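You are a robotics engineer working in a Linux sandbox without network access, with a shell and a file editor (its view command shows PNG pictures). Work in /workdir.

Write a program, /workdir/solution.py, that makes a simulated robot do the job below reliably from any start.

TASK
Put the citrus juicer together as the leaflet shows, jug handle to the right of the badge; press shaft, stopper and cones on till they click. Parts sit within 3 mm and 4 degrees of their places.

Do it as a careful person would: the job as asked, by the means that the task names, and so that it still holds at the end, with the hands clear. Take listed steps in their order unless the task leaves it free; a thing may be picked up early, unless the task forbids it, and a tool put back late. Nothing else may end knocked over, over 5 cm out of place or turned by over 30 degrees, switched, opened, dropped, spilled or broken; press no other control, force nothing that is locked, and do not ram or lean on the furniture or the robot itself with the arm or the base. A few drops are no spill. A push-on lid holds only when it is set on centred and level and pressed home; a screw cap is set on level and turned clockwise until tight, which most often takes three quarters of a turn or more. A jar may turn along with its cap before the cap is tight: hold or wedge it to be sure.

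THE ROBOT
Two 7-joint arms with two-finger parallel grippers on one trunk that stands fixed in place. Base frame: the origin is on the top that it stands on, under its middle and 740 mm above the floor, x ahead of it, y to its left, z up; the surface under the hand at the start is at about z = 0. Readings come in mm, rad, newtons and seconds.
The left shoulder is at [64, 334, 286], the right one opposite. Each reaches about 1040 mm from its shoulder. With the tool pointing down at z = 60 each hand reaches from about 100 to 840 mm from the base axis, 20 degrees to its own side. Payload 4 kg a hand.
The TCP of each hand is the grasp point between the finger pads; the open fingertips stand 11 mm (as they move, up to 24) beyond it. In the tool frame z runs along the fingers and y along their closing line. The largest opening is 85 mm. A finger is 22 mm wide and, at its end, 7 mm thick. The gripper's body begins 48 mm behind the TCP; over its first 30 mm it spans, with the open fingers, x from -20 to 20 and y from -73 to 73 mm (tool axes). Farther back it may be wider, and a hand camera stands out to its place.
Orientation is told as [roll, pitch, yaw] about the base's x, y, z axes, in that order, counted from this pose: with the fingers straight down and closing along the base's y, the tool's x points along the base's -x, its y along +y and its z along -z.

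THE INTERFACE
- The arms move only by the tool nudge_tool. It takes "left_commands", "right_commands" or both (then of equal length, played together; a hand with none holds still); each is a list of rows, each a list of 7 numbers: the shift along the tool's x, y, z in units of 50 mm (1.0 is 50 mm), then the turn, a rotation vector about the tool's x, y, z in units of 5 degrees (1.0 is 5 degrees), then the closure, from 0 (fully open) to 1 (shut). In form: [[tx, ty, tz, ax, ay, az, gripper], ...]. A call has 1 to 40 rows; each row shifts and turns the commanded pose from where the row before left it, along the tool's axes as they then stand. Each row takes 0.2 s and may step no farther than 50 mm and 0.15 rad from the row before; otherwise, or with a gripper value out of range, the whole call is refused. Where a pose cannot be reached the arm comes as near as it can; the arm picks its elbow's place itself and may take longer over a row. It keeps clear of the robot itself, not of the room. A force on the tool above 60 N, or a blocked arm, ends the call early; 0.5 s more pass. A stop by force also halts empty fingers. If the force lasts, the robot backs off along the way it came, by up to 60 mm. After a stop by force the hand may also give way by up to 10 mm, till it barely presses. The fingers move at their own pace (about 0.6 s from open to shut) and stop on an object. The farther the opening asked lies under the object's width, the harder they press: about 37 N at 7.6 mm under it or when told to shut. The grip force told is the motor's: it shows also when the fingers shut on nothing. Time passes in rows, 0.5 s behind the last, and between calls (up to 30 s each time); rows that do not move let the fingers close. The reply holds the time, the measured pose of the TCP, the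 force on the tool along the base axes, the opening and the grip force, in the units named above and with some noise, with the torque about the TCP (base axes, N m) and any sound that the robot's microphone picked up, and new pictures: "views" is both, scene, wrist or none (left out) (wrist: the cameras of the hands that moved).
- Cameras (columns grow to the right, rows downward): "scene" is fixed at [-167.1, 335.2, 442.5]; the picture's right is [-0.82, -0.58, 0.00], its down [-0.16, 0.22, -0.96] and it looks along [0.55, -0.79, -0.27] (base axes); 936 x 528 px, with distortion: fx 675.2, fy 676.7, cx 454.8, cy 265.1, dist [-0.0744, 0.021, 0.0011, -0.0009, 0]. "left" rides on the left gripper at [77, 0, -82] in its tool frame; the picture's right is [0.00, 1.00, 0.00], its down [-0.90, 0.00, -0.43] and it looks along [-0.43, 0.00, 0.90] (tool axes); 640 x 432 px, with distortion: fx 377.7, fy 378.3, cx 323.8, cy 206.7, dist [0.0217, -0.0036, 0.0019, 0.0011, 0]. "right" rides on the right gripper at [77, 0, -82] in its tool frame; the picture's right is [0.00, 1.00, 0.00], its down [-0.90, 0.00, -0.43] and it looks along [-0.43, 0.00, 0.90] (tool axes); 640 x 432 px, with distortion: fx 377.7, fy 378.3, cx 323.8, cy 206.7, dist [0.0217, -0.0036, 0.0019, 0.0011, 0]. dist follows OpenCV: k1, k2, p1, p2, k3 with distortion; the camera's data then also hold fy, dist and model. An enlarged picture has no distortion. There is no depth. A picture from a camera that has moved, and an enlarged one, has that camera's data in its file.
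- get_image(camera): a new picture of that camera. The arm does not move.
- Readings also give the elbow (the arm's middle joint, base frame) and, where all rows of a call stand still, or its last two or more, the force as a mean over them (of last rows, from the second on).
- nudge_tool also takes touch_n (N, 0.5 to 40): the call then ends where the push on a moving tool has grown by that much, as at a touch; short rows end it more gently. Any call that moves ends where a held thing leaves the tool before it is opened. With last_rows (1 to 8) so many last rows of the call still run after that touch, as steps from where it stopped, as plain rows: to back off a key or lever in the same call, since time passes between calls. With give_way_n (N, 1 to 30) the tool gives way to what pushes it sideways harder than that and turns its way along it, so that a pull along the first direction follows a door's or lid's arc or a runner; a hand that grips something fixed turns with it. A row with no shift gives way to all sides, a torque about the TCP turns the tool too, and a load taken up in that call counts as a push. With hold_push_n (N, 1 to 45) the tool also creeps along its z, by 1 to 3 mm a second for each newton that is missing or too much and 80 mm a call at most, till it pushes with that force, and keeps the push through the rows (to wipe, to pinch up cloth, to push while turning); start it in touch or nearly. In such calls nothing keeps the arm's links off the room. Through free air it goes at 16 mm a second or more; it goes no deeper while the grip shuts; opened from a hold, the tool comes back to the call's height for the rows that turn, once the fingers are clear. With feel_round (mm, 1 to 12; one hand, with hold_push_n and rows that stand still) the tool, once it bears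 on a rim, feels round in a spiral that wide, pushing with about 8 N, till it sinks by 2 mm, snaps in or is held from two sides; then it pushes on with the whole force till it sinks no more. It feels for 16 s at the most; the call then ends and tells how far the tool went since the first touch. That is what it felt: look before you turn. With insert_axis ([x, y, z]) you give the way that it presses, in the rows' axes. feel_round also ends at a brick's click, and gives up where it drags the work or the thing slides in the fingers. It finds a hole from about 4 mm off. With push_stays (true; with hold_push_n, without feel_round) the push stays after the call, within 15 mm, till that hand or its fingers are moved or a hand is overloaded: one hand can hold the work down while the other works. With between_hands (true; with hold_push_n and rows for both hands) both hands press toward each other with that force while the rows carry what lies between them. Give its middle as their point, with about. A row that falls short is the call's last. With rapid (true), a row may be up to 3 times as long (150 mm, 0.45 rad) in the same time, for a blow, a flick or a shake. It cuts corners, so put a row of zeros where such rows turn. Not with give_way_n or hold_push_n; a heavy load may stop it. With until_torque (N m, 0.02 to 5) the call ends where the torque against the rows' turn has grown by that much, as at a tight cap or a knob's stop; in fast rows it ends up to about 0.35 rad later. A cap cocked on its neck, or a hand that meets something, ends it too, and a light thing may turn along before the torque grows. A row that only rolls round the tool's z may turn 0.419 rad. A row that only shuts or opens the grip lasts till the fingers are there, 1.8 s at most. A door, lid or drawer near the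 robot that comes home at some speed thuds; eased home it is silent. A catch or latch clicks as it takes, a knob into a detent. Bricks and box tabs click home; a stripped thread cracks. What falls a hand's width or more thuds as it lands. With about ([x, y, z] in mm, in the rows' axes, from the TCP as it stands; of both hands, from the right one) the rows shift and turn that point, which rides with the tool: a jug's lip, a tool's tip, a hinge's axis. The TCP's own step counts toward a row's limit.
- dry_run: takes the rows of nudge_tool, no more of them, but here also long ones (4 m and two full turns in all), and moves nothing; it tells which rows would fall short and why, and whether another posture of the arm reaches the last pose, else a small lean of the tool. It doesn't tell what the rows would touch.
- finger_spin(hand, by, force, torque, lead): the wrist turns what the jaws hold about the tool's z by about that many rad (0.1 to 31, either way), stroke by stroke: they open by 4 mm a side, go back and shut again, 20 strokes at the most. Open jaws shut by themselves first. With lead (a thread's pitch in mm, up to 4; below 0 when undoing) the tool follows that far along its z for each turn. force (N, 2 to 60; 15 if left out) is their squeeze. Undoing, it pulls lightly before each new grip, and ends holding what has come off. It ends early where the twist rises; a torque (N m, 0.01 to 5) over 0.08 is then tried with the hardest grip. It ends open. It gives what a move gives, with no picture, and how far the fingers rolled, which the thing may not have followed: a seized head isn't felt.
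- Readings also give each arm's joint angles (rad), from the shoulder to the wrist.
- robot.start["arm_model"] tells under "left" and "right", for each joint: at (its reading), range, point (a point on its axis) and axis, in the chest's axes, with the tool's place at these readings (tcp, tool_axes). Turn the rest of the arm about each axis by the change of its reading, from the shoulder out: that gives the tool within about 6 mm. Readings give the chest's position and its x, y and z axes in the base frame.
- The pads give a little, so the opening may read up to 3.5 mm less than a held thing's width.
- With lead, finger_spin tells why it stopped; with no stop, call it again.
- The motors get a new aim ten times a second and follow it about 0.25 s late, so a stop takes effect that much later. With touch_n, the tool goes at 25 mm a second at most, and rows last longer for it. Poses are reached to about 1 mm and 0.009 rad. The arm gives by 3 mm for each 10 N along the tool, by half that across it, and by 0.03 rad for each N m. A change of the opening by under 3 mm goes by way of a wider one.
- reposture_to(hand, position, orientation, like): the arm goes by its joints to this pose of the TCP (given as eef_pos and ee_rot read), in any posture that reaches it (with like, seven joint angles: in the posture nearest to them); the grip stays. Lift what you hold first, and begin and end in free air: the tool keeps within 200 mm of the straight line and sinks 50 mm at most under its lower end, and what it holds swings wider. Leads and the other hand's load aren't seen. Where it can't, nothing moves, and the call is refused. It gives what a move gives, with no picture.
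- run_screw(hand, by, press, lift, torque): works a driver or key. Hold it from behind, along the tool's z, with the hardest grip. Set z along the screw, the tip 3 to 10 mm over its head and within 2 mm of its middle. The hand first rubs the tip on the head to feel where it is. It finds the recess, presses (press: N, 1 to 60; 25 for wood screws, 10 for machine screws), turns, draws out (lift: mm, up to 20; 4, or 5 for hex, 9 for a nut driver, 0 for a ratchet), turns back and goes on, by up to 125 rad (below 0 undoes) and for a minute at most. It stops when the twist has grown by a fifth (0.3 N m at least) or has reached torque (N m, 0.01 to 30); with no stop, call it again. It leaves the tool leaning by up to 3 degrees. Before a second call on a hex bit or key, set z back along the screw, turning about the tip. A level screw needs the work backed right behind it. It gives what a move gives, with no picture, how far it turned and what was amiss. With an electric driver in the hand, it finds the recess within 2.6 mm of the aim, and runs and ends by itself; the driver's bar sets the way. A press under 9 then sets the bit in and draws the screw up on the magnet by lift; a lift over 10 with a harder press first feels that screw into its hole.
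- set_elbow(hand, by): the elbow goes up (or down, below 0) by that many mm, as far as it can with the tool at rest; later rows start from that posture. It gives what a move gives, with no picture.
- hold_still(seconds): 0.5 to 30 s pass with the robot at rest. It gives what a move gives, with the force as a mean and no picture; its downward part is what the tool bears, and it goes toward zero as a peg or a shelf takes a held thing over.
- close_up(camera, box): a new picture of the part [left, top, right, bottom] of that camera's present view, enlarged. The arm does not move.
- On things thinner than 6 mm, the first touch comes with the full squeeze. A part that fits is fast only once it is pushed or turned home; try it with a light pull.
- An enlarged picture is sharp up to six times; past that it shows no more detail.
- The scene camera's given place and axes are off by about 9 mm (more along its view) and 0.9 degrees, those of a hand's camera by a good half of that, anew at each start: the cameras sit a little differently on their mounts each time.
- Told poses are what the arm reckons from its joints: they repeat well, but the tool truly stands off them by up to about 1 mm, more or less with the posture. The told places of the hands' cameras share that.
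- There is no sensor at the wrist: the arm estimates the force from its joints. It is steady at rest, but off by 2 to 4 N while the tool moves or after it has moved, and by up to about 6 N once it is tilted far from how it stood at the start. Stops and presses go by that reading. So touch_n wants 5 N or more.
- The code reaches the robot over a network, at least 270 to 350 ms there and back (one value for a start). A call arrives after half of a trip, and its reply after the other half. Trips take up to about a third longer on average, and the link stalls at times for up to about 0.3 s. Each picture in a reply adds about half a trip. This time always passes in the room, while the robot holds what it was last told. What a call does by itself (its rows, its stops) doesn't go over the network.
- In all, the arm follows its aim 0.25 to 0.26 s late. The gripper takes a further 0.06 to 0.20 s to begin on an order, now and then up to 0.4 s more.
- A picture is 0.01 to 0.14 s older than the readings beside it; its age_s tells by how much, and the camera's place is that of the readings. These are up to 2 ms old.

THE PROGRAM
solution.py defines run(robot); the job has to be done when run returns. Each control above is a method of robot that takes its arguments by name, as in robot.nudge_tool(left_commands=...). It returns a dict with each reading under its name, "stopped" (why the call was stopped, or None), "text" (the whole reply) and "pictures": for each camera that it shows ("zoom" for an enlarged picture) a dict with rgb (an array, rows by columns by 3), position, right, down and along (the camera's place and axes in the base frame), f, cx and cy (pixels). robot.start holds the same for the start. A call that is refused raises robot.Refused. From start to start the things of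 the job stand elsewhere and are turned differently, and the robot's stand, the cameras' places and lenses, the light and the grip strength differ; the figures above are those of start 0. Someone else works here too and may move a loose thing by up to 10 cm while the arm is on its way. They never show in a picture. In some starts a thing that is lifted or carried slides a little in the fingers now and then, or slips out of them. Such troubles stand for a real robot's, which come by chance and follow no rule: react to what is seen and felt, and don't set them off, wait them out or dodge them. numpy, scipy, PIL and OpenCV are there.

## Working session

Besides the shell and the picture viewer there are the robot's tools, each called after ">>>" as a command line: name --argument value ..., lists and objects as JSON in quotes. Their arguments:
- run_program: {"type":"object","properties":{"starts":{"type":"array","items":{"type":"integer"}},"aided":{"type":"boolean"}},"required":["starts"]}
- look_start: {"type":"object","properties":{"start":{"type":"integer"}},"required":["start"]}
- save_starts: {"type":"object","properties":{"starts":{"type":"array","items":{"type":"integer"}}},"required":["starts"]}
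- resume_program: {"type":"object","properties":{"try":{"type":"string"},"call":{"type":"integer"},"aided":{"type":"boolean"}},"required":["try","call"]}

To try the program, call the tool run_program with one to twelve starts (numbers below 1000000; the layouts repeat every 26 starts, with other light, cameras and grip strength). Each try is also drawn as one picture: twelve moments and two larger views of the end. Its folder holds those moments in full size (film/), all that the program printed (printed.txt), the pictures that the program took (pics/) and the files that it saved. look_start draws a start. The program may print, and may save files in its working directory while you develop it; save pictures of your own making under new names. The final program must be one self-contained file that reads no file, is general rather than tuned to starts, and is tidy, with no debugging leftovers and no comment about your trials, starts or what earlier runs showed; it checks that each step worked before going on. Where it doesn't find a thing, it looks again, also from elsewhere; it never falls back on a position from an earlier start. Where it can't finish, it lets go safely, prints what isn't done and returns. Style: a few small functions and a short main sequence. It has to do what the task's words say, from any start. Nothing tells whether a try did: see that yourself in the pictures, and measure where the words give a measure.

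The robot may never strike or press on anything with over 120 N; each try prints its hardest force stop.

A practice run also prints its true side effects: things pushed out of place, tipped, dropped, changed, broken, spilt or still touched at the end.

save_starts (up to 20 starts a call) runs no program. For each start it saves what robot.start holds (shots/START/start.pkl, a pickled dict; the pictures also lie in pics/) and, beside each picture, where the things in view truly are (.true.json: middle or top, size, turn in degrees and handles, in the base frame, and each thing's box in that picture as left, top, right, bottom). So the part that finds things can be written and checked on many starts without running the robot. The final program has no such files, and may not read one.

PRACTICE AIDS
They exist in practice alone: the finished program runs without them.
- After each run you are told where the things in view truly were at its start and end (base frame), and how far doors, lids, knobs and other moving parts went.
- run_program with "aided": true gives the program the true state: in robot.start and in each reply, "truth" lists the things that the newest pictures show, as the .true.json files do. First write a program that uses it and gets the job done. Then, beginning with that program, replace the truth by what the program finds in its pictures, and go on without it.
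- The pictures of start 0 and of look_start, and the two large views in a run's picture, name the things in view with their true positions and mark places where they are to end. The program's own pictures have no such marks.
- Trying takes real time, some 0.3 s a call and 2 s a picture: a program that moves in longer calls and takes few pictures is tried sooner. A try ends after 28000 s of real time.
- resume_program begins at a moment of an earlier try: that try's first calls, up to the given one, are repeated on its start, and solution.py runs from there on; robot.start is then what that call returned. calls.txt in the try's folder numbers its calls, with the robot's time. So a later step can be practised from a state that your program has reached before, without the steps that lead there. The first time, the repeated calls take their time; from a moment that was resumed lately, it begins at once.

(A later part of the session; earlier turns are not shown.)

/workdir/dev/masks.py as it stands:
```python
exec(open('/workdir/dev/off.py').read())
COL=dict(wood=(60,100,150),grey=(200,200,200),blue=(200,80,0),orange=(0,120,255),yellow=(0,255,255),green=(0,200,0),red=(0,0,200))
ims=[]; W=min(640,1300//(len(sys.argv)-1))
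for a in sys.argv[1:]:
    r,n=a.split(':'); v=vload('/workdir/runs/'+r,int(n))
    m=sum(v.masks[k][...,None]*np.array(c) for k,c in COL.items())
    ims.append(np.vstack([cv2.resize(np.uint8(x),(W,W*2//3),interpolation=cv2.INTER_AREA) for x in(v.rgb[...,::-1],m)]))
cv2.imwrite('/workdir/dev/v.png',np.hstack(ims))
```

```bash
cd /workdir && cat src/f_find.py src/g_job.py
```

```text
# ---------------------------------------------------------------- finding things

TABLE = grid(np.arange(-150, 800, 6), span(1300, 6))
NEARBY = grid(span(12, 0.75), span(12, 0.75))
SIDEWAYS = (2, 2, 0, 0, 0, 0)


def sweep(arm, reach):
    """Pictures all round, from high above the hand's starting place."""
    poses = [arm.aloft(arm.bearing(arm.home), yaw, reach) for yaw in range(36, 360, 72)]
    for pose in poses[::-1] if arm.posture(poses[0])[6] * arm.joints[6] < 0 else poses:
        arm.travel(pose)
        yield arm.look()


def take_stock(bench, views, parts, spots):
    """Notes where among the spots the views show these parts. The clearest finds claim their places first."""
    wood, seen = share_of(views, "wood", spots + (0, 0, 8))
    finds = [(score, part, pose) for part in parts
             for pose, score in search(views, part.shape.core, shift(), spots[seen - wood > 0.5])]
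    taken = {part: pose for part, pose in bench.places.items() if part not in parts}
    for score, part, pose in sorted(finds, key=lambda find: -find[0]):
        gaps = [gap_between(part.shape.core.drums(pose), other.shape.drums(place)) for other, place in taken.items()]
        if score > 0.42 and part not in taken and min(gaps, default=0) > -10:
            pose = pose @ turn(z=heading(bench.places.get(part, pose)[:, 0]))
            taken[part] = bench.places[part] = facing(views, part, pose)[0] if part.period else pose
    return all(part in taken for part in parts)


def spots_near(bench, pose, reach):
    return bench.open_spots(TABLE[norm(TABLE[:, :2] - pose[:2, 3], axis=1) < reach])


def kit_spots(bench):
    return bench.open_spots(TABLE[np.abs(moved(inv(bench.leaflet), TABLE)[:, 1]) < KIT_REACH])


def hunt(bench, part):
    """Looks for a part: first round the place where it was last, then from spot after spot over the kit."""
    last = bench.places.pop(part, None)
    rounds = [] if last is None else [(last[:3, 3] * (1, 1, 0), spots_near(bench, last, 200))]
    rounds += [(point, kit_spots(bench)) for point in moved(bench.leaflet, grid((-280, -120), (0, 280, -280)))]
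    views = []
    for point, spots in rounds:
        views.append(bench.look_at(point, 460))
        if take_stock(bench, views, [part], spots):
            return
    raise Setback(f"the {part.name} is nowhere to be seen")


def measure(bench, part, play=9):
    """Refines the part's place with an enlarged picture, and gives that picture."""
    place = bench.places[part]
    view = bench.arm.zoom(part.shape, place, 10)
    pose, support = track(view, part.shape, place, NEARBY, SIDEWAYS)
    if support < 0.55 or not is_near(place, pose, play, 1):
        raise Setback(f"the {part.name} is not where it was")
    bench.places[part] = swivel(view, part.shape, pose) if part in (JUG, WIPER) else pose
    return view


def calibration_poses(bench, arm, part):
    """Poses from which the camera sees the part from all sides, near and far."""
    top = shift(*bench.places[part][:2, 3], part.shape.top) @ turn(z=arm.bearing(bench.places[part]))
    poses = [top @ turn(z=yaw) @ DOWN @ shift(x, y, -z) for yaw, x, y, z in (
        (40, 0, 0, 50), (80, 0, 70, 170), (140, 0, -25, 50), (180, -60, -50, 170), (220, 0, 25, 50), (280, 0, -70, 170), (320, 0, 0, 50))]
    return [pose for pose in poses if bench.ranked([(0, arm, [pose])], 120)]


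def calibrate(bench, arm):
    """Works out how the camera sits on the hand."""
    choices = {part: calibration_poses(bench, arm, part) for part in bench.places}
    part = max(choices, key=lambda part: len(choices[part]) + part.shape.core.radius / 30 - (part is COVER))
    shape, place, views = part.shape.core, shift(*bench.places[part][:2, 3]), []
    for pose in choices[part]:
        bench.go(arm, pose)
        views.append(arm.zoom(shape, place, 15))
    for shifts in grid(span(27, 1.5), span(27, 1.5), span(18, 3)), grid([0], [0]):
        place = fit_mount(arm, shape, [(view, track(view, shape, place, shifts, (3, 3, 5, 0.5, 0.5, 0))[0]) for view in views])
    if len(views) < 4 or min(match_edges(view, shape, place, 0.8)[3] for view in views) < 0.55:
        arm.mount = MOUNT
        hunt(bench, part)
        raise Setback("the camera's pictures do not agree")


def find_badge(bench):
    """Measures how the base is turned, from the side of its badge."""
    for _ in range(6):
        place = bench.places[bench.juicer]
        view = bench.look_at(moved(place, (0, -50, 35)), 270, bench.calibrated, side=-place[:3, 1])
        turned, score = facing([view], BASE, place)
        bench.places[bench.juicer] = turned if score > 0.3 else place @ turn(z=100)
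        if score > 0.55 and unit(moved(inv(turned), view.eye) - (0, -66, 35))[1] < -0.15:
            view = measure(bench, bench.juicer)
            bench.places[bench.juicer] = swivel(view, BASE.shape, bench.places[bench.juicer])
            return
    raise Setback("the badge is nowhere to be seen")


def survey(bench):
    """Finds the juicer's base, the leaflet, the walls and the parts."""
    views = []
    for reach in (320, 430):
        views += [view for arm in bench.arms for view in sweep(arm, reach)]
        if take_stock(bench, views, [bench.juicer], TABLE):
            bench.leaflet, score = find_leaflet(views, bench.places[bench.juicer])
            if score > 0.76:
                break
    else:
        raise Setback("the juicer's base or its leaflet is nowhere to be seen")
    bench.note_table(views)
    take_stock(bench, views, STEPS, kit_spots(bench))
    for arm in bench.arms:
        bench.choose_home(arm)
    bench.arm, first = sorted(bench.arms, key=lambda arm: sum(
        (10 if part is bench.juicer else 1) for part, place in bench.places.items() if 230 < arm.distance(place) < 690))
    persist(bench, calibrate, first)
    take_stock(bench, views, [bench.juicer] + STEPS, kit_spots(bench))
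    persist(bench, find_badge)
    for part in STEPS:
        if part not in bench.places:
            persist(bench, hunt, part)


# ---------------------------------------------------------------- handling the parts

HOVER = 18      # how far over the juicer a part is lined up


def grasps(part, place, arm, tilts):
    """Ways to take the part, as (tilt, pose of the tool in the part's frame)."""
    outward = arm.bearing(place) - heading(place[:, 0])
    for tilt, yaw in product(tilts, outward + np.arange(0, 360, 10)):
        if part is not WIPER or abs(wrapped(yaw, 180)) < 39:
            height = part.tips + 11 * np.abs(turn(y=tilt)[2, :3]).sum()
            yield tilt, turn(z=yaw) @ shift(0, part.rim, height) @ DOWN @ turn(y=tilt) @ shift(z=11 - fingertips(part.width))


def approach(part, tool):
    """The poses from which the hand looks at the part, hovers over it and grips it."""
    depth = part.shape.top - part.tips
    return [tool @ shift(z=-depth - back) for back in (130, 15, -depth)]


def fingers_clear(shape, tool, width):
    """Whether the fingers keep off the shape while they hold something this wide and let it go."""
    across = width / 2 + np.arange(0, 15, 1.5)
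    points = grid(span(13, 2), np.r_[-across, across], np.arange(1.5, -50, -3))
    points[points[:, 2] < -33, 0] *= 1.6
    return not any(solid.holds(moved(tool @ shift(z=fingertips(width)), points)).any() for solid in shape.solids)


def seat_for(bench, part, arm, hold):
    """The pose on the juicer, in its frame, to which the arm best brings the part when it holds it like this; or None."""
    juicer = bench.places[bench.juicer]
    seats = [shift(*part.seat) @ turn(z=yaw) for yaw in np.arange(0, 360, part.period or 15)]
    options = [(0, arm, [shift(z=rise) @ juicer @ seat @ inv(hold) for rise in (part.entry + HOVER, 0)], seat) for seat in seats]
    return next((seat for *_, seat in bench.ranked(options, 85, [bench.juicer, part])
                 if fingers_clear(bench.juicer.shape, seat @ inv(hold), part.width)), None)


def free_places(bench, part, arms):
    """Open places on the table that one of these arms reaches with ease, the nearest first."""
    places = [shift(*spot) for spot in moved(bench.leaflet, grid(np.arange(bench.front + 120, 0, 30), span(360, 30)))]
    things, footprint = bench.things([part]), np.array([[0, 0, 30, part.shape.radius, 30, 0]])
    places = [place for place in places if any(290 < arm.distance(place) < 640 for arm in arms)
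              and gap_between(footprint + np.r_[place[:3, 3], 0, 0, 0], things) > 35]
    return sorted(places, key=lambda place: norm(place[:2, 3] - bench.places[part][:2, 3]))


def set_down_poses(bench, part, arm, hold, arms):
    """Where the arm can stand the part, held like this, on the table for one of these arms."""
    for place in free_places(bench, part, arms):
        poses = [place @ turn(z=arm.bearing(place) + yaw - heading(inv(hold)[:, 1])) for yaw in range(0, 360, 30)]
        options = [(0, arm, approach(part, pose @ inv(hold)) + [shift(z=40) @ pose @ inv(hold)], pose) for pose in poses]
        yield from (pose for *_, pose in bench.ranked(options, part.width + 12, [part])[:1])


def pickups(bench, part, place, tilts):
    """The (arm, grasp) by which the part can well be taken from the place, the best first."""
    options = [(1.5 * abs(tilt), arm, approach(part, place @ grasp), grasp)
               for arm in bench.arms for tilt, grasp in grasps(part, place, arm, tilts)]
    ways = bench.ranked(options, part.width + 12, [part], least=-4)
    return [(arm, grasp) for cost, arm, _, grasp in ways if cost < ways[0][0] + 60]


def direct_way(bench, part, ways):
    """The first (arm, grasp) that takes the part straight onto the juicer, or None."""
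    return next(((arm, grasp) for arm, grasp in ways if seat_for(bench, part, arm, inv(grasp)) is not None), None)


def plan(bench, part):
    """The arm and the grasp for the part; and a place on the table, if it has to be taken anew from there."""
    ways = pickups(bench, part, bench.places[part], span(part.lean, 12))
    if way := direct_way(bench, part, ways):
        return *way, None
    fitters = [arm for arm in bench.arms
               if any(seat_for(bench, part, arm, inv(grasp)) is not None for _, grasp in grasps(part, shift(), arm, [0]))]
    for arm, grasp in ways:
        for stopover in set_down_poses(bench, part, arm, inv(grasp), fitters):
            if direct_way(bench, part, pickups(bench, part, stopover, [0])):
                return arm, grasp, stopover
    raise Setback(f"the {part.name} is out of reach")


def is_held(arm, part):
    return arm.closure == 1 and max(part.width - 5, 1) < arm.opening < part.width + 3


def pick(bench, part, arm, grasp):
    bench.go(arm, approach(part, bench.places[part] @ grasp)[0])
    if not take_stock(bench, [arm.look()], [part], spots_near(bench, bench.places[part], 130)):
        hunt(bench, part)
    poses = approach(part, bench.places[part] @ grasp)
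    if not is_near(arm.aim, poses[0], 8, 10):
        if not bench.ranked([(0, arm, poses)], part.width + 12, [part], least=12):
            raise Setback(f"the {part.name} is not where it was")
        bench.go(arm, poses[0])
    measure(bench, part)
    arm.grip(part.width + 12)
    arm.slide(approach(part, bench.places[part] @ grasp)[1], step=5, touch_n=10)
    measure(bench, part, play=3.5)
    if not arm.slide(bench.places[part] @ grasp, step=3, touch_n=8):
        raise Setback(f"the fingers do not get round the {part.name}")
    arm.grip(0)
    if not is_held(arm, part):
        raise Setback(f"the fingers missed the {part.name}")
    view = measure(bench, part)
    arm.load, arm.hold = part, inv(view.tool) @ bench.places[part]
    arm.sighted = sight_load(arm, view)
    arm.slide(arm.raised(arm.aim, arm.aim[2, 3] + 40), step=10)


def sight_load(arm, view):
    """The pose of the held part in the tool frame, as far as one picture tells it."""
    pose = view.tool @ arm.hold
    if arm.load is JUG:
        pose = swivel(view, JUG.shape, pose)
    pose, support = fit(view, arm.load.shape, pose, view.tool @ shift(z=15), (2, 1, 2, 3, 3, 3))
    return inv(view.tool) @ pose


def check_hold(arm):
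    part = arm.load
    if not is_held(arm, part):
        raise Setback(f"the {part.name} has slipped out")
    change = change_between(arm.sighted, sight_load(arm, arm.zoom(part.shape, arm.pose @ arm.hold, 10)))
    if part is JUG:
        arm.hold, arm.sighted = arm.hold @ turn(z=change[5]), arm.sighted @ turn(z=change[5])


def release(bench, arm):
    part = arm.load
    arm.grip(part.width + 12)
    arm.load, bench.places[part] = None, arm.pose @ arm.hold
    arm.slide(approach(part, arm.aim)[1], step=10)
    arm.grip(85)


def set_down(bench, arm, place):
    tool = place @ inv(arm.hold)
    bench.go(arm, shift(z=25) @ tool)
    check_hold(arm)
    arm.lower(shift(z=-8) @ tool)
    part = arm.load
    release(bench, arm)
    bench.places[part] = place


def sight_seat(bench, part, arm, grasp):
    """Measures the part's seat with the empty hand, from the very pose in which the hand will bring the part."""
    seat = seat_for(bench, part, arm, inv(grasp))
    bench.go(arm, shift(z=part.entry + HOVER) @ bench.places[bench.juicer] @ seat @ grasp)
    measure(bench, bench.juicer, play=4)
    juicer = bench.places[bench.juicer]
    view, below = arm.zoom(part.shape.core, juicer @ seat, 20), juicer @ shift(*part.onto.seat)
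    found = swivel(view, JUG.shape, below) if part is STOPPER else below
    found, support = fit(view, part.onto.shape, found, below, SIDEWAYS, [(bench.juicer.shape, juicer)] * (part is not STOPPER))
    return found @ inv(below) @ juicer @ seat


def insert(bench, arm, seat):
    """Lowers the held part onto its seat. One that clicks is let go just short of it, so that it centres itself."""
    part = arm.load
    bench.go(arm, shift(z=part.entry + HOVER) @ seat @ inv(arm.hold))
    check_hold(arm)
    arm.zoom(bench.juicer.shape, bench.places[bench.juicer], 10)
    arm.slide(shift(z=part.entry + 5) @ seat @ inv(arm.hold), step=1, touch_n=7)
    touched = arm.lower(shift(z=2.5) @ seat @ inv(arm.hold))
    check_hold(arm)
    if not touched and not part.clicks:
        touched = arm.lower(shift(z=-7) @ seat @ inv(arm.hold))
    if not (touched or part.clicks) or not is_near(arm.pose @ arm.hold, seat, 4, 2):
        raise Setback(f"the {part.name} does not go home")
    release(bench, arm)


def press(bench, part):
    """Presses on top of the part with the shut fingers, a little at a time, since too much would tip the shaft."""
    top = bench.seat(part) @ shift(z=part.shape.top + fingertips(0))
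    options = [(0, arm, [shift(z=rise) @ top @ turn(z=yaw) @ DOWN for rise in (15, 0)])
               for arm in bench.calibrated for yaw in range(0, 360, 15)]
    for _, arm, (above, on) in bench.ranked(options, 0, [bench.juicer])[:1]:
        bench.go(arm, above)
        arm.grip(0)
        snaps = arm.snaps
        for rise in np.arange(2, -7, -0.4):
            arm.slide(shift(z=rise) @ on, step=1)
            if arm.snaps > snaps:
                break
        arm.slide(above, step=5)
        arm.grip(85)


def press_home(bench):
    """Presses until a click has been heard for each catch, also for one that has sprung open again."""
    catches = [part for part in bench.fitted if part.clicks]
    for part in 2 * ([STOPPER, SHAFT] if catches[-1] is STOPPER else catches[-1:]):
        if sum(arm.snaps - arm.pops for arm in bench.arms) >= len(catches) or COVER in bench.fitted:
            return
        press(bench, part)
    print("no click")


def is_seated(bench, part):
    """Looks at the juicer, and tells whether the part sits in its place on it."""
    place, seat = bench.places[bench.juicer], bench.seat(part)
    whole = bench.juicer.shape.topped(part.shape, shift(*part.seat))
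    bench.look_at(moved(place, (0, 0, whole.top)), 200, bench.calibrated)
    view = bench.arm.zoom(whole, place, 10)
    found = swivel(view, part.shape, seat) if part.period else seat
    found, support = fit(view, part.shape, found, seat, (2, 2, 3, 2, 2, 0), [(bench.juicer.shape, place)])
    return support > 0.6


def bring(bench, part):
    """Takes the part onto the juicer, or to a stopover on the table if it has to be taken anew from there."""
    if part not in bench.places or bench.places[part][2, 3] > 3:
        hunt(bench, part)
    arm, grasp, stopover = plan(bench, part)
    if arm not in bench.calibrated:
        calibrate(bench, arm)
    if stopover is None:
        seat = sight_seat(bench, part, arm, grasp)
        pick(bench, part, arm, grasp)
        insert(bench, arm, seat)
    else:
        pick(bench, part, arm, grasp)
        set_down(bench, arm, stopover)


def add_part(bench, part):
    for _ in range(6):
        if part in bench.fitted:
            return press_home(bench)
        if part in bench.places and norm((bench.places[part] - bench.seat(part))[:2, 3]) < 20 and is_seated(bench, part):
            bench.note_fitted(bench.fitted + [part])
        else:
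            bring(bench, part)
    raise Setback(f"the {part.name} does not stay in its place")


def free_hand(bench):
    """Stands what the hand holds on the table, and backs off."""
    arm, part = bench.arm, bench.arm.load
    if part and is_held(arm, part):
        if norm((arm.pose @ arm.hold - bench.seat(part))[:2, 3]) < 20:
            arm.slide(shift(z=part.seat[2] + part.entry + HOVER - (arm.pose @ arm.hold)[2, 3]) @ arm.aim, step=3, touch_n=10)
        for place in set_down_poses(bench, part, arm, arm.hold, [arm]):
            return set_down(bench, arm, place)
        raise Setback(f"there is no place for the {part.name}")
    if part:
        return release(bench, arm)
    arm.grip(min(arm.opening + 12, 85))
    arm.slide(arm.aim @ shift(z=-40))
    arm.grip(85)


def persist(bench, step, *things):
    """Tries the step, and after a setback anew with an empty hand."""
    for attempt in range(4):
        try:
            if attempt:
                free_hand(bench)
            return step(bench, *things)
        except Setback as why:
            print(why)
    raise Setback("too many setbacks")


def run(robot):
    bench = Bench(robot)
    survey(bench)
    for part in STEPS:
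        persist(bench, add_part, part)
    bench.go(bench.arm, bench.arm.home)
```

```bash
cd /workdir && cat dev/dbg.py dev/mk.sh dev/lg.sh dev/ed.py; ls dev; ls
```

```text
# ---- development wrappers (not part of the final program)
import pickle, time, sys, builtins, traceback
np.set_printoptions(suppress=True,precision=1,linewidth=220)
TR={}; _LOG=[]; _ST={'n':0,'depth':0}; _F=[]
def log(*a):
    if not _F: _F.append(open('log.txt','w'))
    builtins.print(' '*_ST['depth'],*a,file=_F[0],flush=True)
def print(*a): log('PRINT',*a); builtins.print(f"#{_ST['n']}",*a)
class Spy:
    def __init__(s,r):
        s._r=r; s.start=dict(r.start); s.Refused=r.Refused; s._t(r.start)
        if 'right' not in s.start['pictures']: s.start['pictures']={c:r.get_image(camera=c)['pictures'][c] for c in('left','right')}
    def _t(s,rep):
        for t in rep.get('truth') or []:
            o=TR.get(t['name']); TR[t['name']]=t
            if o and t['name'] not in('wooden leg','thumb nut') and t['name']!=_ST.get('held') and (norm(np.subtract(o['centre'],t['centre']))>4 or abs(o['tilt']-t['tilt'])>5): log('TRUTH moved',t['name'],o['centre'],o['yaw'],'->',t['centre'],t['yaw'],t['tilt'])
            if t['name']==_ST.get('held') and _ST.get('open'): _ST['held']=None
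    def __getattr__(s,k):
        f=getattr(s._r,k)
        def g(**a):
            _ST['n']+=1
            try: rep=f(**a)
            except s.Refused as e: log('REFUSED',k,e); raise
            s._t(rep)
            h=a.get('hand') or ('left' if 'left_commands' in a else 'right' if 'right_commands' in a else None)
            if h and h+'_eef_pos' in rep:
                if h+'_commands' in a:
                    _ST['open']=a[h+'_commands'][-1][6]<1
                    if not _ST['open']: _ST['held']=_ST.get('part')
                opt={x:y for x,y in a.items() if x not in('left_commands','right_commands','hand','position','orientation','like')}
                extra=[l for l in rep['text'].split('\n') if not l.startswith(('time','left_','right_','chest','left joints','right joints'))]
                if 'like' in a and np.abs(np.subtract(a['like'],rep[h+'_joint angles'])).max()>.3: extra.append(f"POSTURE {np.round(a['like'],2).tolist()} {rep[h+'_joint angles']}")
                if 'pop' in rep['text'] or 'thud' in rep['text']: print([e for e in extra if 'heard' in e],_ST.get('part'))
                log(f"#{_ST['n']} t{rep['time']:.0f} {k[:3]} {h[0]}",rep[h+'_eef_pos'],np.degrees(rep[h+'_ee_rot']),'F',rep[h+'_ft_force'],'w',rep[h+'_width'],rep[h+'_gripper_force'],opt or '',[e.replace('the force on the tool changed by as much as was asked; the commanded pose now lies on the row\'s line, as far along as the tool got','TOUCH') for e in extra] or '')
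            return rep
        return g
def tr(name):
    t=TR.get(name); return t and (t['centre'],t['yaw'],t['tilt'],t.get('foot_top_z'))
def err(name,pose):
    t=TR.get(name); p=next((p for p in STEPS if p.name==name),BASE)
    if t: return f"{moved(pose,(5.7*(p is JUG),0,p.shape.top/2))-t['centre']}"+(f" y{wrapped(heading(pose[:,0])-t['yaw'],p.period):.1f}" if p.period else '')+f" t{lean_of(pose):.1f}/{t['tilt']}"
def ps(p): return f'{p[:3,3]} {turn_of(p)}'
def shape_name(sh):
    return next((p.name for p in STEPS if sh in(p.shape,p.shape.core)),'juicer base')
_vinit=View.__init__
def _v(self,picture,arm):
    _vinit(self,picture,arm); self.n=_ST['n']
    d={k:x for k,x in self.__dict__.items() if k in('tool','opening','focal','centre','size')}
    pickle.dump(dict(d,mount=arm.mount,side=arm.side,T=dict(TR),wide='dist' in picture),open(f'v{self.n:03d}.pkl','wb'))
    cv2.imwrite(f'v{self.n:03d}.png',np.uint8(np.round(self.rgb[...,::-1])))
View.__init__=_v
def _wrap(name,show=None,owner=None):
    f=getattr(owner,name) if owner else globals().get(name)
    if f is None: return
    def g(*a,**k):
        if not show:
            log('>',name,*[x.name if isinstance(x,Part) else x.side for x in a if isinstance(x,(Part,Arm))]); _ST['depth']+=1
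            if name=='add_part': _ST['part']=a[1].name
        t=time.process_time()
        try: r=f(*a,**k)
        finally:
            if not show: _ST['depth']-=1
        if show: log(name,show(r,*a,**k),'(%.1fs)'%(time.process_time()-t))
        return r
    if owner: setattr(owner,name,g)
    else: globals()[name]=g
def _fit(r,view,shape,pose,frame,spread,others=()):
    pickle.dump((view.n,shape_name(shape),len(shape.solids),pose,r[0],frame,spread,view.arm.mount),open('fits.pkl','ab'))
    return f'v{view.n} {shape_name(shape)} {r[0][:3,3]} d {ps(inv(pose)@r[0])} sup {r[1]:.2f} e {edge_match(view,shape,r[0],np.zeros((1,3)),others)[0]:.2f} before {err(shape_name(shape),pose)} after {err(shape_name(shape),r[0])}'
_wrap('fit',_fit)
def _search(r,views,shape,pose,*a):
    t=TR.get(shape_name(shape))
    return f'v{views[-1].n} {shape_name(shape)} '+' | '.join(f"{p[:2,3]} {s:.2f} err {norm(p[:2,3]-t['centre'][:2]) if t else -1:.0f}" for p,s in sorted(r,key=lambda x:-x[1])[:2])
_wrap('search',_search)
_wrap('facing',lambda r,views,part,*a:f'{heading(r[0][:,0]):.1f} {r[1]:.2f} T {tr(part.name)}')
_wrap('fit_mount',lambda r,arm,shape,s:f'{arm.side} {shape_name(shape)} {len(s)} views sup {[round(match_edges(v,shape,r,.8)[3],2).item() for v,_ in s]} {(inv(MOUNT)@arm.mount)[:3,3]} {turn_of(inv(MOUNT)@arm.mount).round(2).tolist()}')
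_wrap('find_leaflet',lambda r,*a:f"{ps(r[0]@shift(96.5))} {r[1]:.2f} T {tr('juicer leaflet')}")
_wrap('plan',lambda r,b,p:f"{r[0].side} tilt {180-lean_of(r[1]):.0f} r {r[0].distance(b.places[p]):.0f} stopover {None if r[2] is None else r[2][:2,3]}")
_sl=Arm.slide
def _slide(self,*a,**k):
    r=_sl(self,*a,**k)
    if not is_near(self.pose,self.aim,1.2,.7): log('   off',(self.pose-self.aim)[:3,3],turn_of(inv(self.aim)@self.pose))
    return r
Arm.slide=_slide
def _sight(r,arm,view):
    t=TR.get(arm.load.name); p=view.tool@arm.hold
    d=view.tool[:3,:3].T@(t['centre']-moved(p,(5.7*(arm.load is JUG),0,arm.load.shape.top/2)))
    y=wrapped(t['yaw']-heading(p[:,0]),arm.load.period) if arm.load.period else 0
    if norm(d)>2.8 or t['tilt']>1 or abs(y)>2: print('SLIDE',arm.load.name,d,t['tilt'],round(y))
    pickle.dump((view.n,arm.load.name,arm.hold),open('holds.pkl','ab'))
    return f"v{view.n} true slide {d} tilt {t['tilt']} yaw {y:.1f}"
_wrap('sight_load',_sight)
_wrap('note_table',lambda r,b,*a:f'{b.front} {b.back} {b.right}',Bench)
_wrap('choose_home',lambda r,b,a:f'{a.side} {a.bearing(a.home):.0f}',Bench)
for _n in 'add_part hunt calibrate find_badge pick check_hold set_down insert is_seated press sight_seat press_home release free_hand'.split(): _wrap(_n)
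_run=run
def run(robot):
    t=time.process_time()
    try: _run(Spy(robot))
    except Exception as e: log(traceback.format_exc()); print('CRASH',repr(e))
    log('cpu %.0f'%(time.process_time()-t))
    b=TR.get('juicer base')
    if b:
        B=shift(*b['centre'][:2])@turn(z=b['yaw']); bad=[]
        for p in STEPS:
            t=TR.get(p.name)
            if not t: continue
            d=moved(inv(B),t['centre'])-p.seat-(5.7*(p is JUG),0,p.shape.top/2); y=wrapped(t['yaw']-b['yaw'],p.period) if p.period else 0
            log('END',p.name,d,y,t['tilt'])
            if norm(d)>2.5 or abs(y)>2 or t['tilt']>2: bad.append(p.name.split()[-1]+f' {norm(d):.1f} {y:.0f} {t["tilt"]}')
        print('BAD' if bad else 'ALL GOOD',bad[:2])
#!/bin/bash
# builds solution.py from src + the given development files
cd /workdir; cat src/[a-y]_*.py "$@" > solution.py; python -m py_compile solution.py
#!/bin/bash
# lg.sh run from-regex [lines]
sed -n "/$2/,\$p" /workdir/runs/$1/log.txt | grep -v -e 'wooden leg' -e 'thumb nut' | head -${3:-40} | sed 's/  */ /g; s/\[ /[/g; s/ \]/]/g; s/ t0.0\/0//g; s/ ([0-9.]*s)$//; s/ before .* after/ err/; s/stopped in row//; s/(right hand)//;s/(left hand)//' | cut -c1-200
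def sub(f,*pairs):
    s=open(f).read()
    for a,b in pairs:
        assert a in s,(f,a)
        s=s.replace(a,b)
    open(f,'w').write(s)
def cut(f,a,b,new):
    s=open(f).read(); i=s.index(a); j=s.index(b,i) if b else len(s); open(f,'w').write(s[:i]+new+s[j:])
base0.py
dbg.py
e1.py
e2.py
e3.py
e4.py
ed.py
kin0.py
lay.png
lg.sh
m1.npy
masks.py
meas.py
mk.sh
mont.py
off.py
rz.py
show.py
t.py
t10.py
t2.py
t3.py
t4.py
t5.py
t6.py
t7.py
t8.py
t9.py
tab.py
v.png
v1.png
__pycache__
dev
pics
runs
shots
solution.py
src
start0
```

```bash
cd /workdir && ls runs | tail -30; cp -r src /tmp/src_028; dev/lg.sh 027_start7 'add_part drive' 90
```

```text
011_start1
012_start1
012_start11
013_start1
014_start1
014_start11
015_start1
016_start11
017_start11
018_start11
019_start11
020_start1
020_start11
020_start6
021_start1
022_start1
023_start1
024_start0
024_start1
024_start2
024_start3
025_start0
026_start0
027_start2
027_start3
027_start4
027_start5
027_start7
027_start8
028_start0
 > add_part drive shaft
 plan left tilt 0 r 400 stopover None
 > sight_seat drive shaft left
 #51 t159 rep l [232.4, -242.0, 186.7] [-0.1 0.1 -172.2] F [0.1, 0.4, 0.3] w 85.2 0.1 
 fit v52 juicer base [232.1 -242. 0.] d [0.4 0.2 0.] [0. 0. 0.] sup 0.87 e 0.89 err [0.1 0. 0.] y0.5
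 fit v53 juicer base [231.8 -242.3 0.] d [-0. -0.5 0.] [0. 0. 0.] sup 0.92 e 0.87 err [-0.2 -0.3 0.] y0.5
 > pick drive shaft left
 #54 t163 rep l [163.2, -56.5, 257.9] [0.2 -0.2 174.9] F [1.1, -1.1, -0.7] w 85.2 0.0 
 search v55 drive shaft [163.5 -56.5] 0.82 err 2 | [153. -166.] 0.20 err 110
 fit v56 drive shaft [164.6 -57.2 0.] d [0.3 0.1 0.] [0. 0. 0.] sup 0.99 e 0.83 err [-0.4 -0.2 0.]
 #57 t166 nud l [163.4, -56.9, 257.8] [0.1 -0.2 174.9] F [0.7, -1.1, -0.5] w 23.5 0.0 
 #58 t172 nud l [164.2, -56.7, 142.9] [0. -0.2 174.9] F [0.3, -0.3, 0.0] w 23.5 0.1 {'touch_n': 10} 
 fit v59 drive shaft [164.8 -57.3 0.] d [0.2 -0.1 0.] [0. 0. 0.] sup 0.98 e 0.87 err [-0.2 -0.3 0.]
 #60 t177 nud l [164.9, -57.1, 97.8] [0. -0.2 175.] F [-1.3, -0.3, 2.0] w 23.5 0.1 {'touch_n': 8} 
 #61 t178 nud l [164.5, -57.1, 98.1] [0.1 -0.2 174.9] F [-1.0, -0.4, 1.7] w 11.5 37.0 
 fit v62 drive shaft [163.8 -57.3 0.] d [-0.2 -0. 0.] [0. 0. 0.] sup 0.86 e 0.75 err [-1.2 -0.3 0.]
 fit v62 drive shaft [164.9 -57.6 -0.8] d [1.1 -0.3 -0.8] [-0.4 -1.1 -0.] sup 0.95 e 0.80 err [-1.1 -0.3 -0.8] t1.2/0
 sight_load v62 true slide [1.2 -0.4 -0.] tilt 0 yaw 0.0
 #63 t181 nud l [164.7, -56.9, 138.2] [0.1 -0.2 174.9] F [-1.3, 0.1, -1.1] w 11.5 37.1 
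 > insert left
 #64 t182 rep l [164.7, -57.2, 180.4] [0.1 -0.2 174.9] F [0.3, -1.3, -1.5] w 11.5 36.8 
 #65 t185 rep l [232.4, -242.1, 186.0] [0. 0. -172.8] F [-1.6, -1.1, -3.0] w 11.5 36.6 
 > check_hold left
 fit v66 drive shaft [234.4 -241.9 85.4] d [2.2 -0.2 -2.6] [-0.4 -3.3 -0.1] sup 0.84 e 0.65 err [-1.8 -0.3 0.3] t3.5/0
 PRINT SLIDE drive shaft [1.1 -0.2 2.9] 0 0
 sight_load v66 true slide [1.1 -0.2 2.9] tilt 0 yaw 0.0
 #68 t190 nud l [232.3, -241.8, 173.0] [0. 0. -172.9] F [0.1, -2.4, -0.5] w 11.5 36.9 {'touch_n': 7} 
 #69 t193 nud l [231.7, -242.5, 163.9] [0. -0.2 -172.4] F [-1.4, -1.3, 1.9] w 11.5 36.1 {'touch_n': 7} 
 off [-0.7 -0.6 1.3] [-0. 0. -0.1]
 > check_hold left
 fit v70 drive shaft [233.7 -242.4 66.] d [2.5 -0.3 0.2] [-0.4 -2.1 -0.] sup 0.83 e 0.64 err [-1.3 -0.5 2.9] t2.2/0
 PRINT SLIDE drive shaft [2. -0.5 2.8] 0 0
 sight_load v70 true slide [2. -0.5 2.8] tilt 0 yaw 0.0
 > release left
 #71 t196 nud l [232.3, -241.7, 162.1] [0. -0.2 -172.4] F [-0.8, -0.9, -0.7] w 24.5 0.1 
 #72 t197 nud l [232.5, -241.3, 207.7] [0. -0.2 -172.4] F [0.7, 1.1, -2.8] w 24.5 0.1 
 #73 t200 nud l [232.7, -241.5, 208.0] [0. -0.2 -172.4] F [0.8, 0.5, -2.9] w 85.2 0.0 
 > is_seated drive shaft
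 #74 t201 rep l [216.9, -243.3, 273.8] [0.3 -0.1 -173.4] F [0.6, -0.5, -0.7] w 85.2 0.0 
 fit v76 drive shaft [232.5 -241.8 62.1] d [0.1 0.4 0.1] [0.6 -0.2 0.] sup 0.98 e 0.84 err [-0. 0. -0.9] t0.7/0
 > press_home
 > press drive shaft
 #77 t204 rep l [232.6, -242.0, 205.0] [-0.2 -0.2 177.6] F [-0.2, -0.9, 0.9] w 85.2 0.0 
 #78 t206 nud l [232.5, -242.2, 204.7] [-0.2 -0.2 177.6] F [0.1, -1.0, 1.1] w 0.0 27.1 
 #79 t210 nud l [232.2, -241.7, 191.7] [-0.3 -0.2 177.6] F [0.6, -1.9, 1.2] w 0.0 27.9 
 #80 t210 nud l [232.2, -241.8, 192.0] [-0.2 -0.2 177.6] F [0.8, -1.7, 0.8] w 0.0 27.3 
 #81 t212 nud l [232.2, -242.0, 190.9] [-0.2 -0.2 177.6] F [1.2, -1.3, 1.3] w 0.0 27.3 
 #82 t213 nud l [232.2, -242.1, 191.0] [-0.2 -0.2 177.6] F [1.2, -1.7, 1.2] w 0.0 27.2 
 #83 t214 nud l [232.2, -242.2, 190.8] [-0.2 -0.1 177.6] F [0.8, -1.5, 2.6] w 0.0 27.5 
 #84 t215 nud l [232.2, -242.1, 190.7] [-0.2 -0.2 177.6] F [0.9, -1.5, 3.2] w 0.0 27.3 
 #85 t216 nud l [232.2, -242.1, 190.7] [-0.2 -0.2 177.6] F [1.0, -1.4, 3.3] w 0.0 27.0 
 #86 t217 nud l [232.4, -242.0, 189.9] [-0.2 -0.1 177.6] F [0.6, -1.5, 3.8] w 0.0 27.0 ['heard: snap']
 #87 t218 nud l [232.0, -241.6, 204.9] [-0.2 -0.2 177.6] F [0.9, -1.8, -0.1] w 0.0 26.8 
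 #88 t221 nud l [231.9, -241.4, 204.7] [-0.3 -0.2 177.6] F [1.8, -1.7, 0.4] w 85.2 0.1 
 > add_part juice jug
 plan left tilt 12 r 779 stopover None
 > sight_seat juice jug left
 #89 t225 rep l [231.4, -239.1, 249.8] [0. 12. 109.3] F [-0.6, 0.7, -1.4] w 85.2 0.1 
 fit v90 juicer base [231.6 -242.1 0.] d [0.2 0.1 0.] [0. 0. 0.] sup 0.94 e 0.86 err [-0.4 -0.1 0.] y0.5
 fit v91 drive shaft [231.6 -241.9 62.] d [-0.1 0.1 0.] [0. 0. 0.] sup 0.95 e 0.81 err [-0.4 0.1 0.]
 > pick juice jug left
 #92 t230 rep l [326.6, -363.5, 222.0] [0. 11.8 110.8] F [-0.8, 0.5, -1.3] w 85.2 0.0 
 search v93 juice jug [334.5 -400.] 0.64 err 5 | [286.5 -307.] 0.03 err 109
 facing -42.2 1.00 T ([339.0, -403.0, 35.0], -44.0, 0, [0.0, 70.0])
 fit v94 juice jug [334.1 -398.7 0.] d [-0.1 -0.4 0.] [0. 0. -0.] sup 0.89 e 0.70 err [-0.6 0.4 0.] y1.8
 fit v94 juice jug [334.1 -398.7 0.] d [-0. -0. 0.] [0. 0. 0.2] sup 0.97 e 0.75 err [-0.8 0.3 0.] y0.4
 #95 t234 nud l [326.5, -363.5, 222.1] [0. 11.8 110.8] F [-0.3, 0.1, -1.6] w 32.9 0.0 
 #96 t239 nud l [329.3, -388.1, 109.9] [-0.1 11.9 113.6] F [0.7, -0.5, -0.6] w 32.9 0.1 {'touch_n': 10} 
 fit v97 juice jug [333.7 -399.5 0.] d [0.3 0.2 0.] [0. 0. 0.] sup 0.78 e 0.73 err [-1.1 -0.5 0.] y0.4
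 fit v97 juice jug [333.7 -399.5 0.] d [0. -0. 0.] [0. 0. 0.] sup 0.79 e 0.73 err [-1.2 -0.5 0.] y0.5
 #98 t244 nud l [332.1, -396.9, 65.8] [-0.1 11.8 113.6] F [-1.4, 0.0, -0.1] w 32.9 0.1 {'touch_n': 8} 
 #99 t246 nud l [332.2, -396.9, 66.2] [-0.1 11.9 113.6] F [-1.7, 0.6, -0.6] w 20.9 36.8 
 fit v100 juice jug [333.7 -398.9 0.] d [0.6 0.4 0.] [0. 0. 0.] sup 0.68 e 0.45 err [-0.2 0.1 0.] y-0.5
 fit v100 juice jug [333.3 -399.5 0.] d [0.1 -0.7 0.] [0. 0. 0.5] sup 0.70 e 0.48 err [-0.5 -0.4 0.] y-0.0
 fit v100 juice jug [333.2 -399.5 0.] d [-0. -0. -0.] [-0. 0. 0.] sup 0.69 e 0.48 err [-0.6 -0.4 0.] y0.0
 fit v100 juice jug [333.2 -399.1 1.6] d [-0.3 0.2 1.6] [-0. 0.3 -0.4] sup 0.88 e 0.56 err [-0.6 -0.1 1.6] y-0.4 t0.3/0
 sight_load v100 true slide [-0.1 -0.6 -0.] tilt 0 yaw 0.0
 #101 t249 nud l [332.8, -397.1, 106.3] [-0.1 11.9 113.6] F [-1.6, 1.0, -2.5] w 20.9 37.1 
 > insert left
 #102 t251 rep l [317.1, -355.1, 240.3] [-0.1 11.8 113.6] F [0.1, 0.0, -3.4] w 20.9 37.1 
 #103 t254 rep l [230.7, -239.5, 250.2] [-0.3 11.6 109.2] F [1.3, -0.9, -0.7] w 20.9 36.2 
 > check_hold left
 fit v104 juice jug [231.7 -241.8 184.] d [-0. 0.1 0.] [0. -0. -0.1] sup 0.70 e 0.44 err [-0.5 -0.2 -0.] y0.5 t0.3/0
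 fit v104 juice jug [231.6 -241.4 185.7] d [-0.4 0.2 1.7] [-0. 0.3 -0.4] sup 0.91 e 0.51 err [-0.5 0.1 1.6] y0.1 t0.5/0
 sight_load v104 true slide [-0. -0.6 -0.] tilt 0 yaw -0.6
 #106 t259 nud l [230.7, -239.6, 236.9] [-0.2 11.6 109.2] F [1.8, 0.0, -1.6] w 20.9 37.0 {'touch_n': 7} 
 #107 t262 nud l [230.8, -239.5, 226.3] [-0.2 11.6 109.3] F [1.3, -0.8, 0.8] w 20.9 37.0 {'touch_n': 7} 
 #108 t270 nud l [230.9, -239.1, 194.6] [-0.2 11.6 109.3] F [0.2, 1.0, 0.5] w 20.9 37.0 {'touch_n': 7} 
 #109 t278 nud l [230.9, -239.2, 162.9] [-0.2 11.6 109.3] F [-0.1, 1.5, 1.4] w 20.9 37.1 {'touch_n': 7} 
 #110 t286 nud l [230.9, -239.1, 130.8] [-0.2 11.6 109.3] F [-0.1, -1.3, -0.9] w 20.9 37.0 {'touch_n': 7} 
```

View /workdir/start0/pics/000_scene.png

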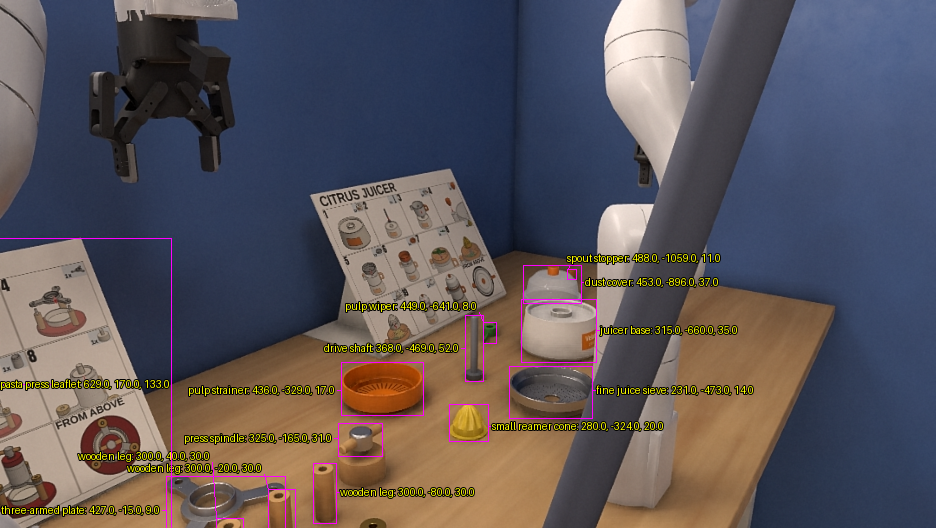

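```bash
cd /workdir && grep -H 'TRUTH moved' runs/02[47]*/log.txt | cut -c1-190; grep -H -A1 '> find_badge' runs/027*/log.txt | head -3; for s in 2 3 5 7; do dev/lg.sh 027_start$s 'find_badge' 60 | grep -e facing -e 'rep ' | head -8; echo; done; cat dev/off.py dev/t9.py dev/t10.py
```

```text
runs/027_start4/log.txt:   TRUTH moved pulp strainer [337.0, -175.0, 150.0] -96.0 -> [338.0, -175.0, 144.0] -96.0 0
runs/027_start5/log.txt:  TRUTH moved juicer base [268.0, -689.0, 35.0] -95.0 -> [198.0, -705.0, 35.0] -92.0 0
runs/027_start2/log.txt: > find_badge
runs/027_start2/log.txt-  #36 t122 rep l [175.0, -243.0, 209.3] [ -0.1   0.1 101.5] F [0.5, 0.7, 0.0] w 85.1 0.0  
--
 #36 t122 rep l [175.0, -243.0, 209.3] [-0.1 0.1 101.5] F [0.5, 0.7, 0.0] w 85.1 0.0 
 facing -30.3 0.45 T ([214.0, -204.0, 35.0], -50.0, 0, [0.0, 70.0])
 #38 t124 rep l [186.3, -252.0, 210.0] [0. 0.1 102.] F [-1.4, 0.8, 0.9] w 85.1 0.0 
 facing -28.4 0.43 T ([214.0, -204.0, 35.0], -50.0, 0, [0.0, 70.0])
 #40 t126 rep l [187.2, -251.9, 209.6] [-0.1 0.2 102.5] F [-1.4, 0.2, 1.6] w 85.1 0.0 
 facing -27.3 0.40 T ([214.0, -204.0, 35.0], -50.0, 0, [0.0, 70.0])
 facing -28.0 0.42 T ([214.0, -204.0, 35.0], -50.0, 0, [0.0, 70.0])
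 facing -27.5 0.42 T ([214.0, -204.0, 35.0], -50.0, 0, [0.0, 70.0])

 #36 t104 rep l [229.5, 294.9, 164.9] [0.1 -40. -107.6] F [-1.1, -1.3, -0.8] w 85.3 0.1 
 facing -162.0 0.51 T ([212.0, 129.0, 35.0], -156.0, 0, [0.0, 70.0])
 facing -162.3 0.50 T ([212.0, 129.0, 35.0], -156.0, 0, [0.0, 70.0])
 facing -162.0 0.50 T ([212.0, 129.0, 35.0], -156.0, 0, [0.0, 70.0])
 facing -162.3 0.50 T ([212.0, 129.0, 35.0], -156.0, 0, [0.0, 70.0])
 facing -162.0 0.51 T ([212.0, 129.0, 35.0], -156.0, 0, [0.0, 70.0])
 facing -162.3 0.51 T ([212.0, 129.0, 35.0], -156.0, 0, [0.0, 70.0])
 #46 t113 rep l [228.7, 294.5, 163.9] [0. -40. -107.6] F [0.9, -1.4, -0.4] w 85.3 0.0 

 #55 t172 rep r [153.4, -680.6, 196.3] [-0.1 -20. -6.] F [0.5, 0.1, 2.0] w 85.1 0.0 
 facing -94.1 0.00 T ([198.0, -705.0, 35.0], -92.0, 0, [0.0, 70.0])
 #57 t177 rep r [283.6, -804.1, 196.3] [0.1 -19.9 97.8] F [-1.8, 0.5, 2.7] w 85.1 0.0 
 facing 5.9 0.00 T ([198.0, -705.0, 35.0], -92.0, 0, [0.0, 70.0])
 #59 t181 rep r [381.4, -666.5, 196.6] [-0.2 -19.9 -173.2] F [-0.9, -1.2, 1.1] w 85.1 0.0 
 facing 105.9 0.00 T ([198.0, -705.0, 35.0], -92.0, 0, [0.0, 70.0])
 #61 t187 rep r [233.4, -580.0, 196.7] [0.1 -19.9 -79.7] F [0.2, -1.0, 1.1] w 85.1 0.0 
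 facing -154.1 0.00 T ([198.0, -705.0, 35.0], -92.0, 0, [0.0, 70.0])

 #46 t146 rep l [196.0, -282.6, 209.7] [-0.2 0. 82.9] F [0.7, -0.2, -1.7] w 85.2 0.1 
 facing -45.9 0.58 T ([232.0, -242.0, 35.0], -48.0, 0, [0.0, 70.0])
 #49 t155 rep l [270.1, -239.0, 354.2] [-0.1 0. -135.1] F [-0.5, -1.2, 0.1] w 85.2 0.2 
 #51 t159 rep l [232.4, -242.0, 186.7] [-0.1 0.1 -172.2] F [0.1, 0.4, 0.3] w 85.2 0.1 
 #54 t163 rep l [163.2, -56.5, 257.9] [0.2 -0.2 174.9] F [1.1, -1.1, -0.7] w 85.2 0.0 
 #64 t182 rep l [164.7, -57.2, 180.4] [0.1 -0.2 174.9] F [0.3, -1.3, -1.5] w 11.5 36.8 
 #65 t185 rep l [232.4, -242.1, 186.0] [0. 0. -172.8] F [-1.6, -1.1, -3.0] w 11.5 36.6 
 #74 t201 rep l [216.9, -243.3, 273.8] [0.3 -0.1 -173.4] F [0.6, -0.5, -0.7] w 85.2 0.0 

import glob,pickle,time,sys,os
for _f in sorted(glob.glob('/workdir/src/[a-y]_*.py')): exec(compile(open(_f).read(),_f,'exec'))
np.set_printoptions(suppress=True,precision=2,linewidth=200)
class FA:
    def __init__(s): s.mount=MOUNT
def mkview(p,L,h,arm=None):
    a=arm or FA(); T=np.eye(4); T[:3,:3]=Rotation.from_euler('xyz',L[h+'_ee_rot']).as_matrix(); T=shift(*L[h+'_eef_pos'])@T@DOWN
    a.pose=T;a.opening=L[h+'_width']; return View(p,a)
def survey(f):
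    out,T=pickle.load(open(f,'rb')); A={'left':FA(),'right':FA()}
    return [mkview(p,L,h,A[h]) for h,p,L in out],T
def draw(v,items,im=None,k=2,others=()):
    if im is None: im=cv2.resize(np.uint8(np.clip(v.rgb[...,::-1]*1.15,0,255)),None,fx=k,fy=k)
    for sh,pose in items:
        pts,_=seen_edges(v,sh,pose,others)
        for u in v.project(moved(pose,pts)): cv2.circle(im,tuple(np.int32((u*k+(k-1)/2)*16).tolist()),20,(255,0,255),-1,16,4)
    return im
def load(f,arm=None):
    d=pickle.load(open(f,'rb')); v=View.__new__(View)
    for k in('tool','opening','focal','centre','size'): setattr(v,k,d[k])
    v.rgb=d['rgb'].astype(np.float32); v.arm=arm or FA()
    if arm is None: v.arm.mount=d['mount']
    return v,d
_m=np.load('/workdir/dev/m1.npy'); MT1=MOUNT@shift(*_m[:3])@turn(*np.degrees(_m[3:]/200))
def old(f):
    p=pickle.load(open(f,'rb')); a=FA(); a.mount=MT1
    return mkview(p,p['last'],'right',a),p
def vload(run,n,arm=None):
    d=pickle.load(open(f'{run}/v{n:03d}.pkl','rb')); v=View.__new__(View); v.n=n; v.T=d['T']
    for k in('tool','opening','focal','centre','size'): setattr(v,k,d[k])
    v.rgb=cv2.imread(f'{run}/v{n:03d}.png')[...,::-1].astype(np.float32); v.arm=arm or FA()
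    if arm is None: v.arm.mount=d['mount']
    return v
def fits(run):
    f=open(f'{run}/fits.pkl','rb'); out=[]
    while True:
        try: out.append(pickle.load(f))
        except EOFError: return out
PARTS={p.name:p for p in [BASE]+STEPS}
exec(open('/workdir/dev/off.py').read())
np.set_printoptions(precision=1)
for run in sorted(sum((glob.glob(f'/workdir/runs/{a}') for a in sys.argv[1:]),[])):
    if not os.path.exists(run+'/holds.pkl'): continue
    f=open(run+'/holds.pkl','rb'); H=[]
    while True:
        try: H.append(pickle.load(f))
        except EOFError: break
    for n,name,hold in H:
        v=vload(run,n); a=v.arm; a.load=PARTS[name]; t=v.T[name]
        first=(v.tool@hold)[2,3]<8 and n!=globals().get('n0')
        if first: hold0=hold; n0=n
        a.hold=hold0; p=v.tool@hold0
        d=v.tool[:3,:3].T@(t['centre']-moved(p,(5.7*(a.load is JUG),0,a.load.shape.top/2)))
        s=sight_load(a,v); sup=match_edges(v,a.load.shape,v.tool@s,.6)[3]
        if first: s0,d0=s,d; continue
        D=s@inv(s0); c=moved(hold0,(0,0,0))
        print(run[-11:].replace('start',''),n,name.split()[-1][:6],'foot',moved(D,c)-c,'rot',turn_of(D),f'{sup:.2f}','| true',d-d0,t['tilt'])
exec(open('/workdir/dev/off.py').read())
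import re
np.set_printoptions(precision=1)
res={p.name:([],[]) for p in STEPS}
for run in sorted(sum((glob.glob(f'/workdir/runs/{a}') for a in sys.argv[1:]),[])):
    L=open(run+'/log.txt').read(); F=fits(run)
    for name,n in re.findall(r'> is_seated (.*)\n(?:.*\n){0,4}? *fit v(\d+)',L):
        n=int(n); part=PARTS[name]; v=vload(run,n); f=[f for f in F if f[0]==n][-1]; seat=f[5]; place=seat@inv(shift(*part.seat))
        i=STEPS.index(part); sh=BASE.shape
        for p in STEPS[:i]: sh=sh.topped(p.shape,shift(*p.seat))
        for k,p in enumerate(STEPS[i:i+2]):
            seat=place@shift(*p.seat); o=[(sh,place)]
            found = swivel(v, p.shape, seat) if p.period else seat
            found,sup=fit(v,p.shape,found,seat,(2,2,1.5,.7,.7,0),o)
            e=edge_match(v,p.shape,found,np.zeros((1,3)),o)[0]; c=change_between(seat,found)
            res[p.name][k].append(f'{sup:.2f}/{e:.2f}'+(f'/{norm(c[:2]):.1f},{c[2]:.1f}' if not k else '')+(f',y{c[5]:.1f}' if p.period and not k else ''))
            sh=sh.topped(p.shape,shift(*p.seat))
for k,(a,b) in res.items(): print(k,'\n  on ',*a,'\n  off',*b)
```

```bash
cd /workdir && python dev/masks.py 027_start2:37 027_start3:37 && echo ok
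```

```text
ok
```

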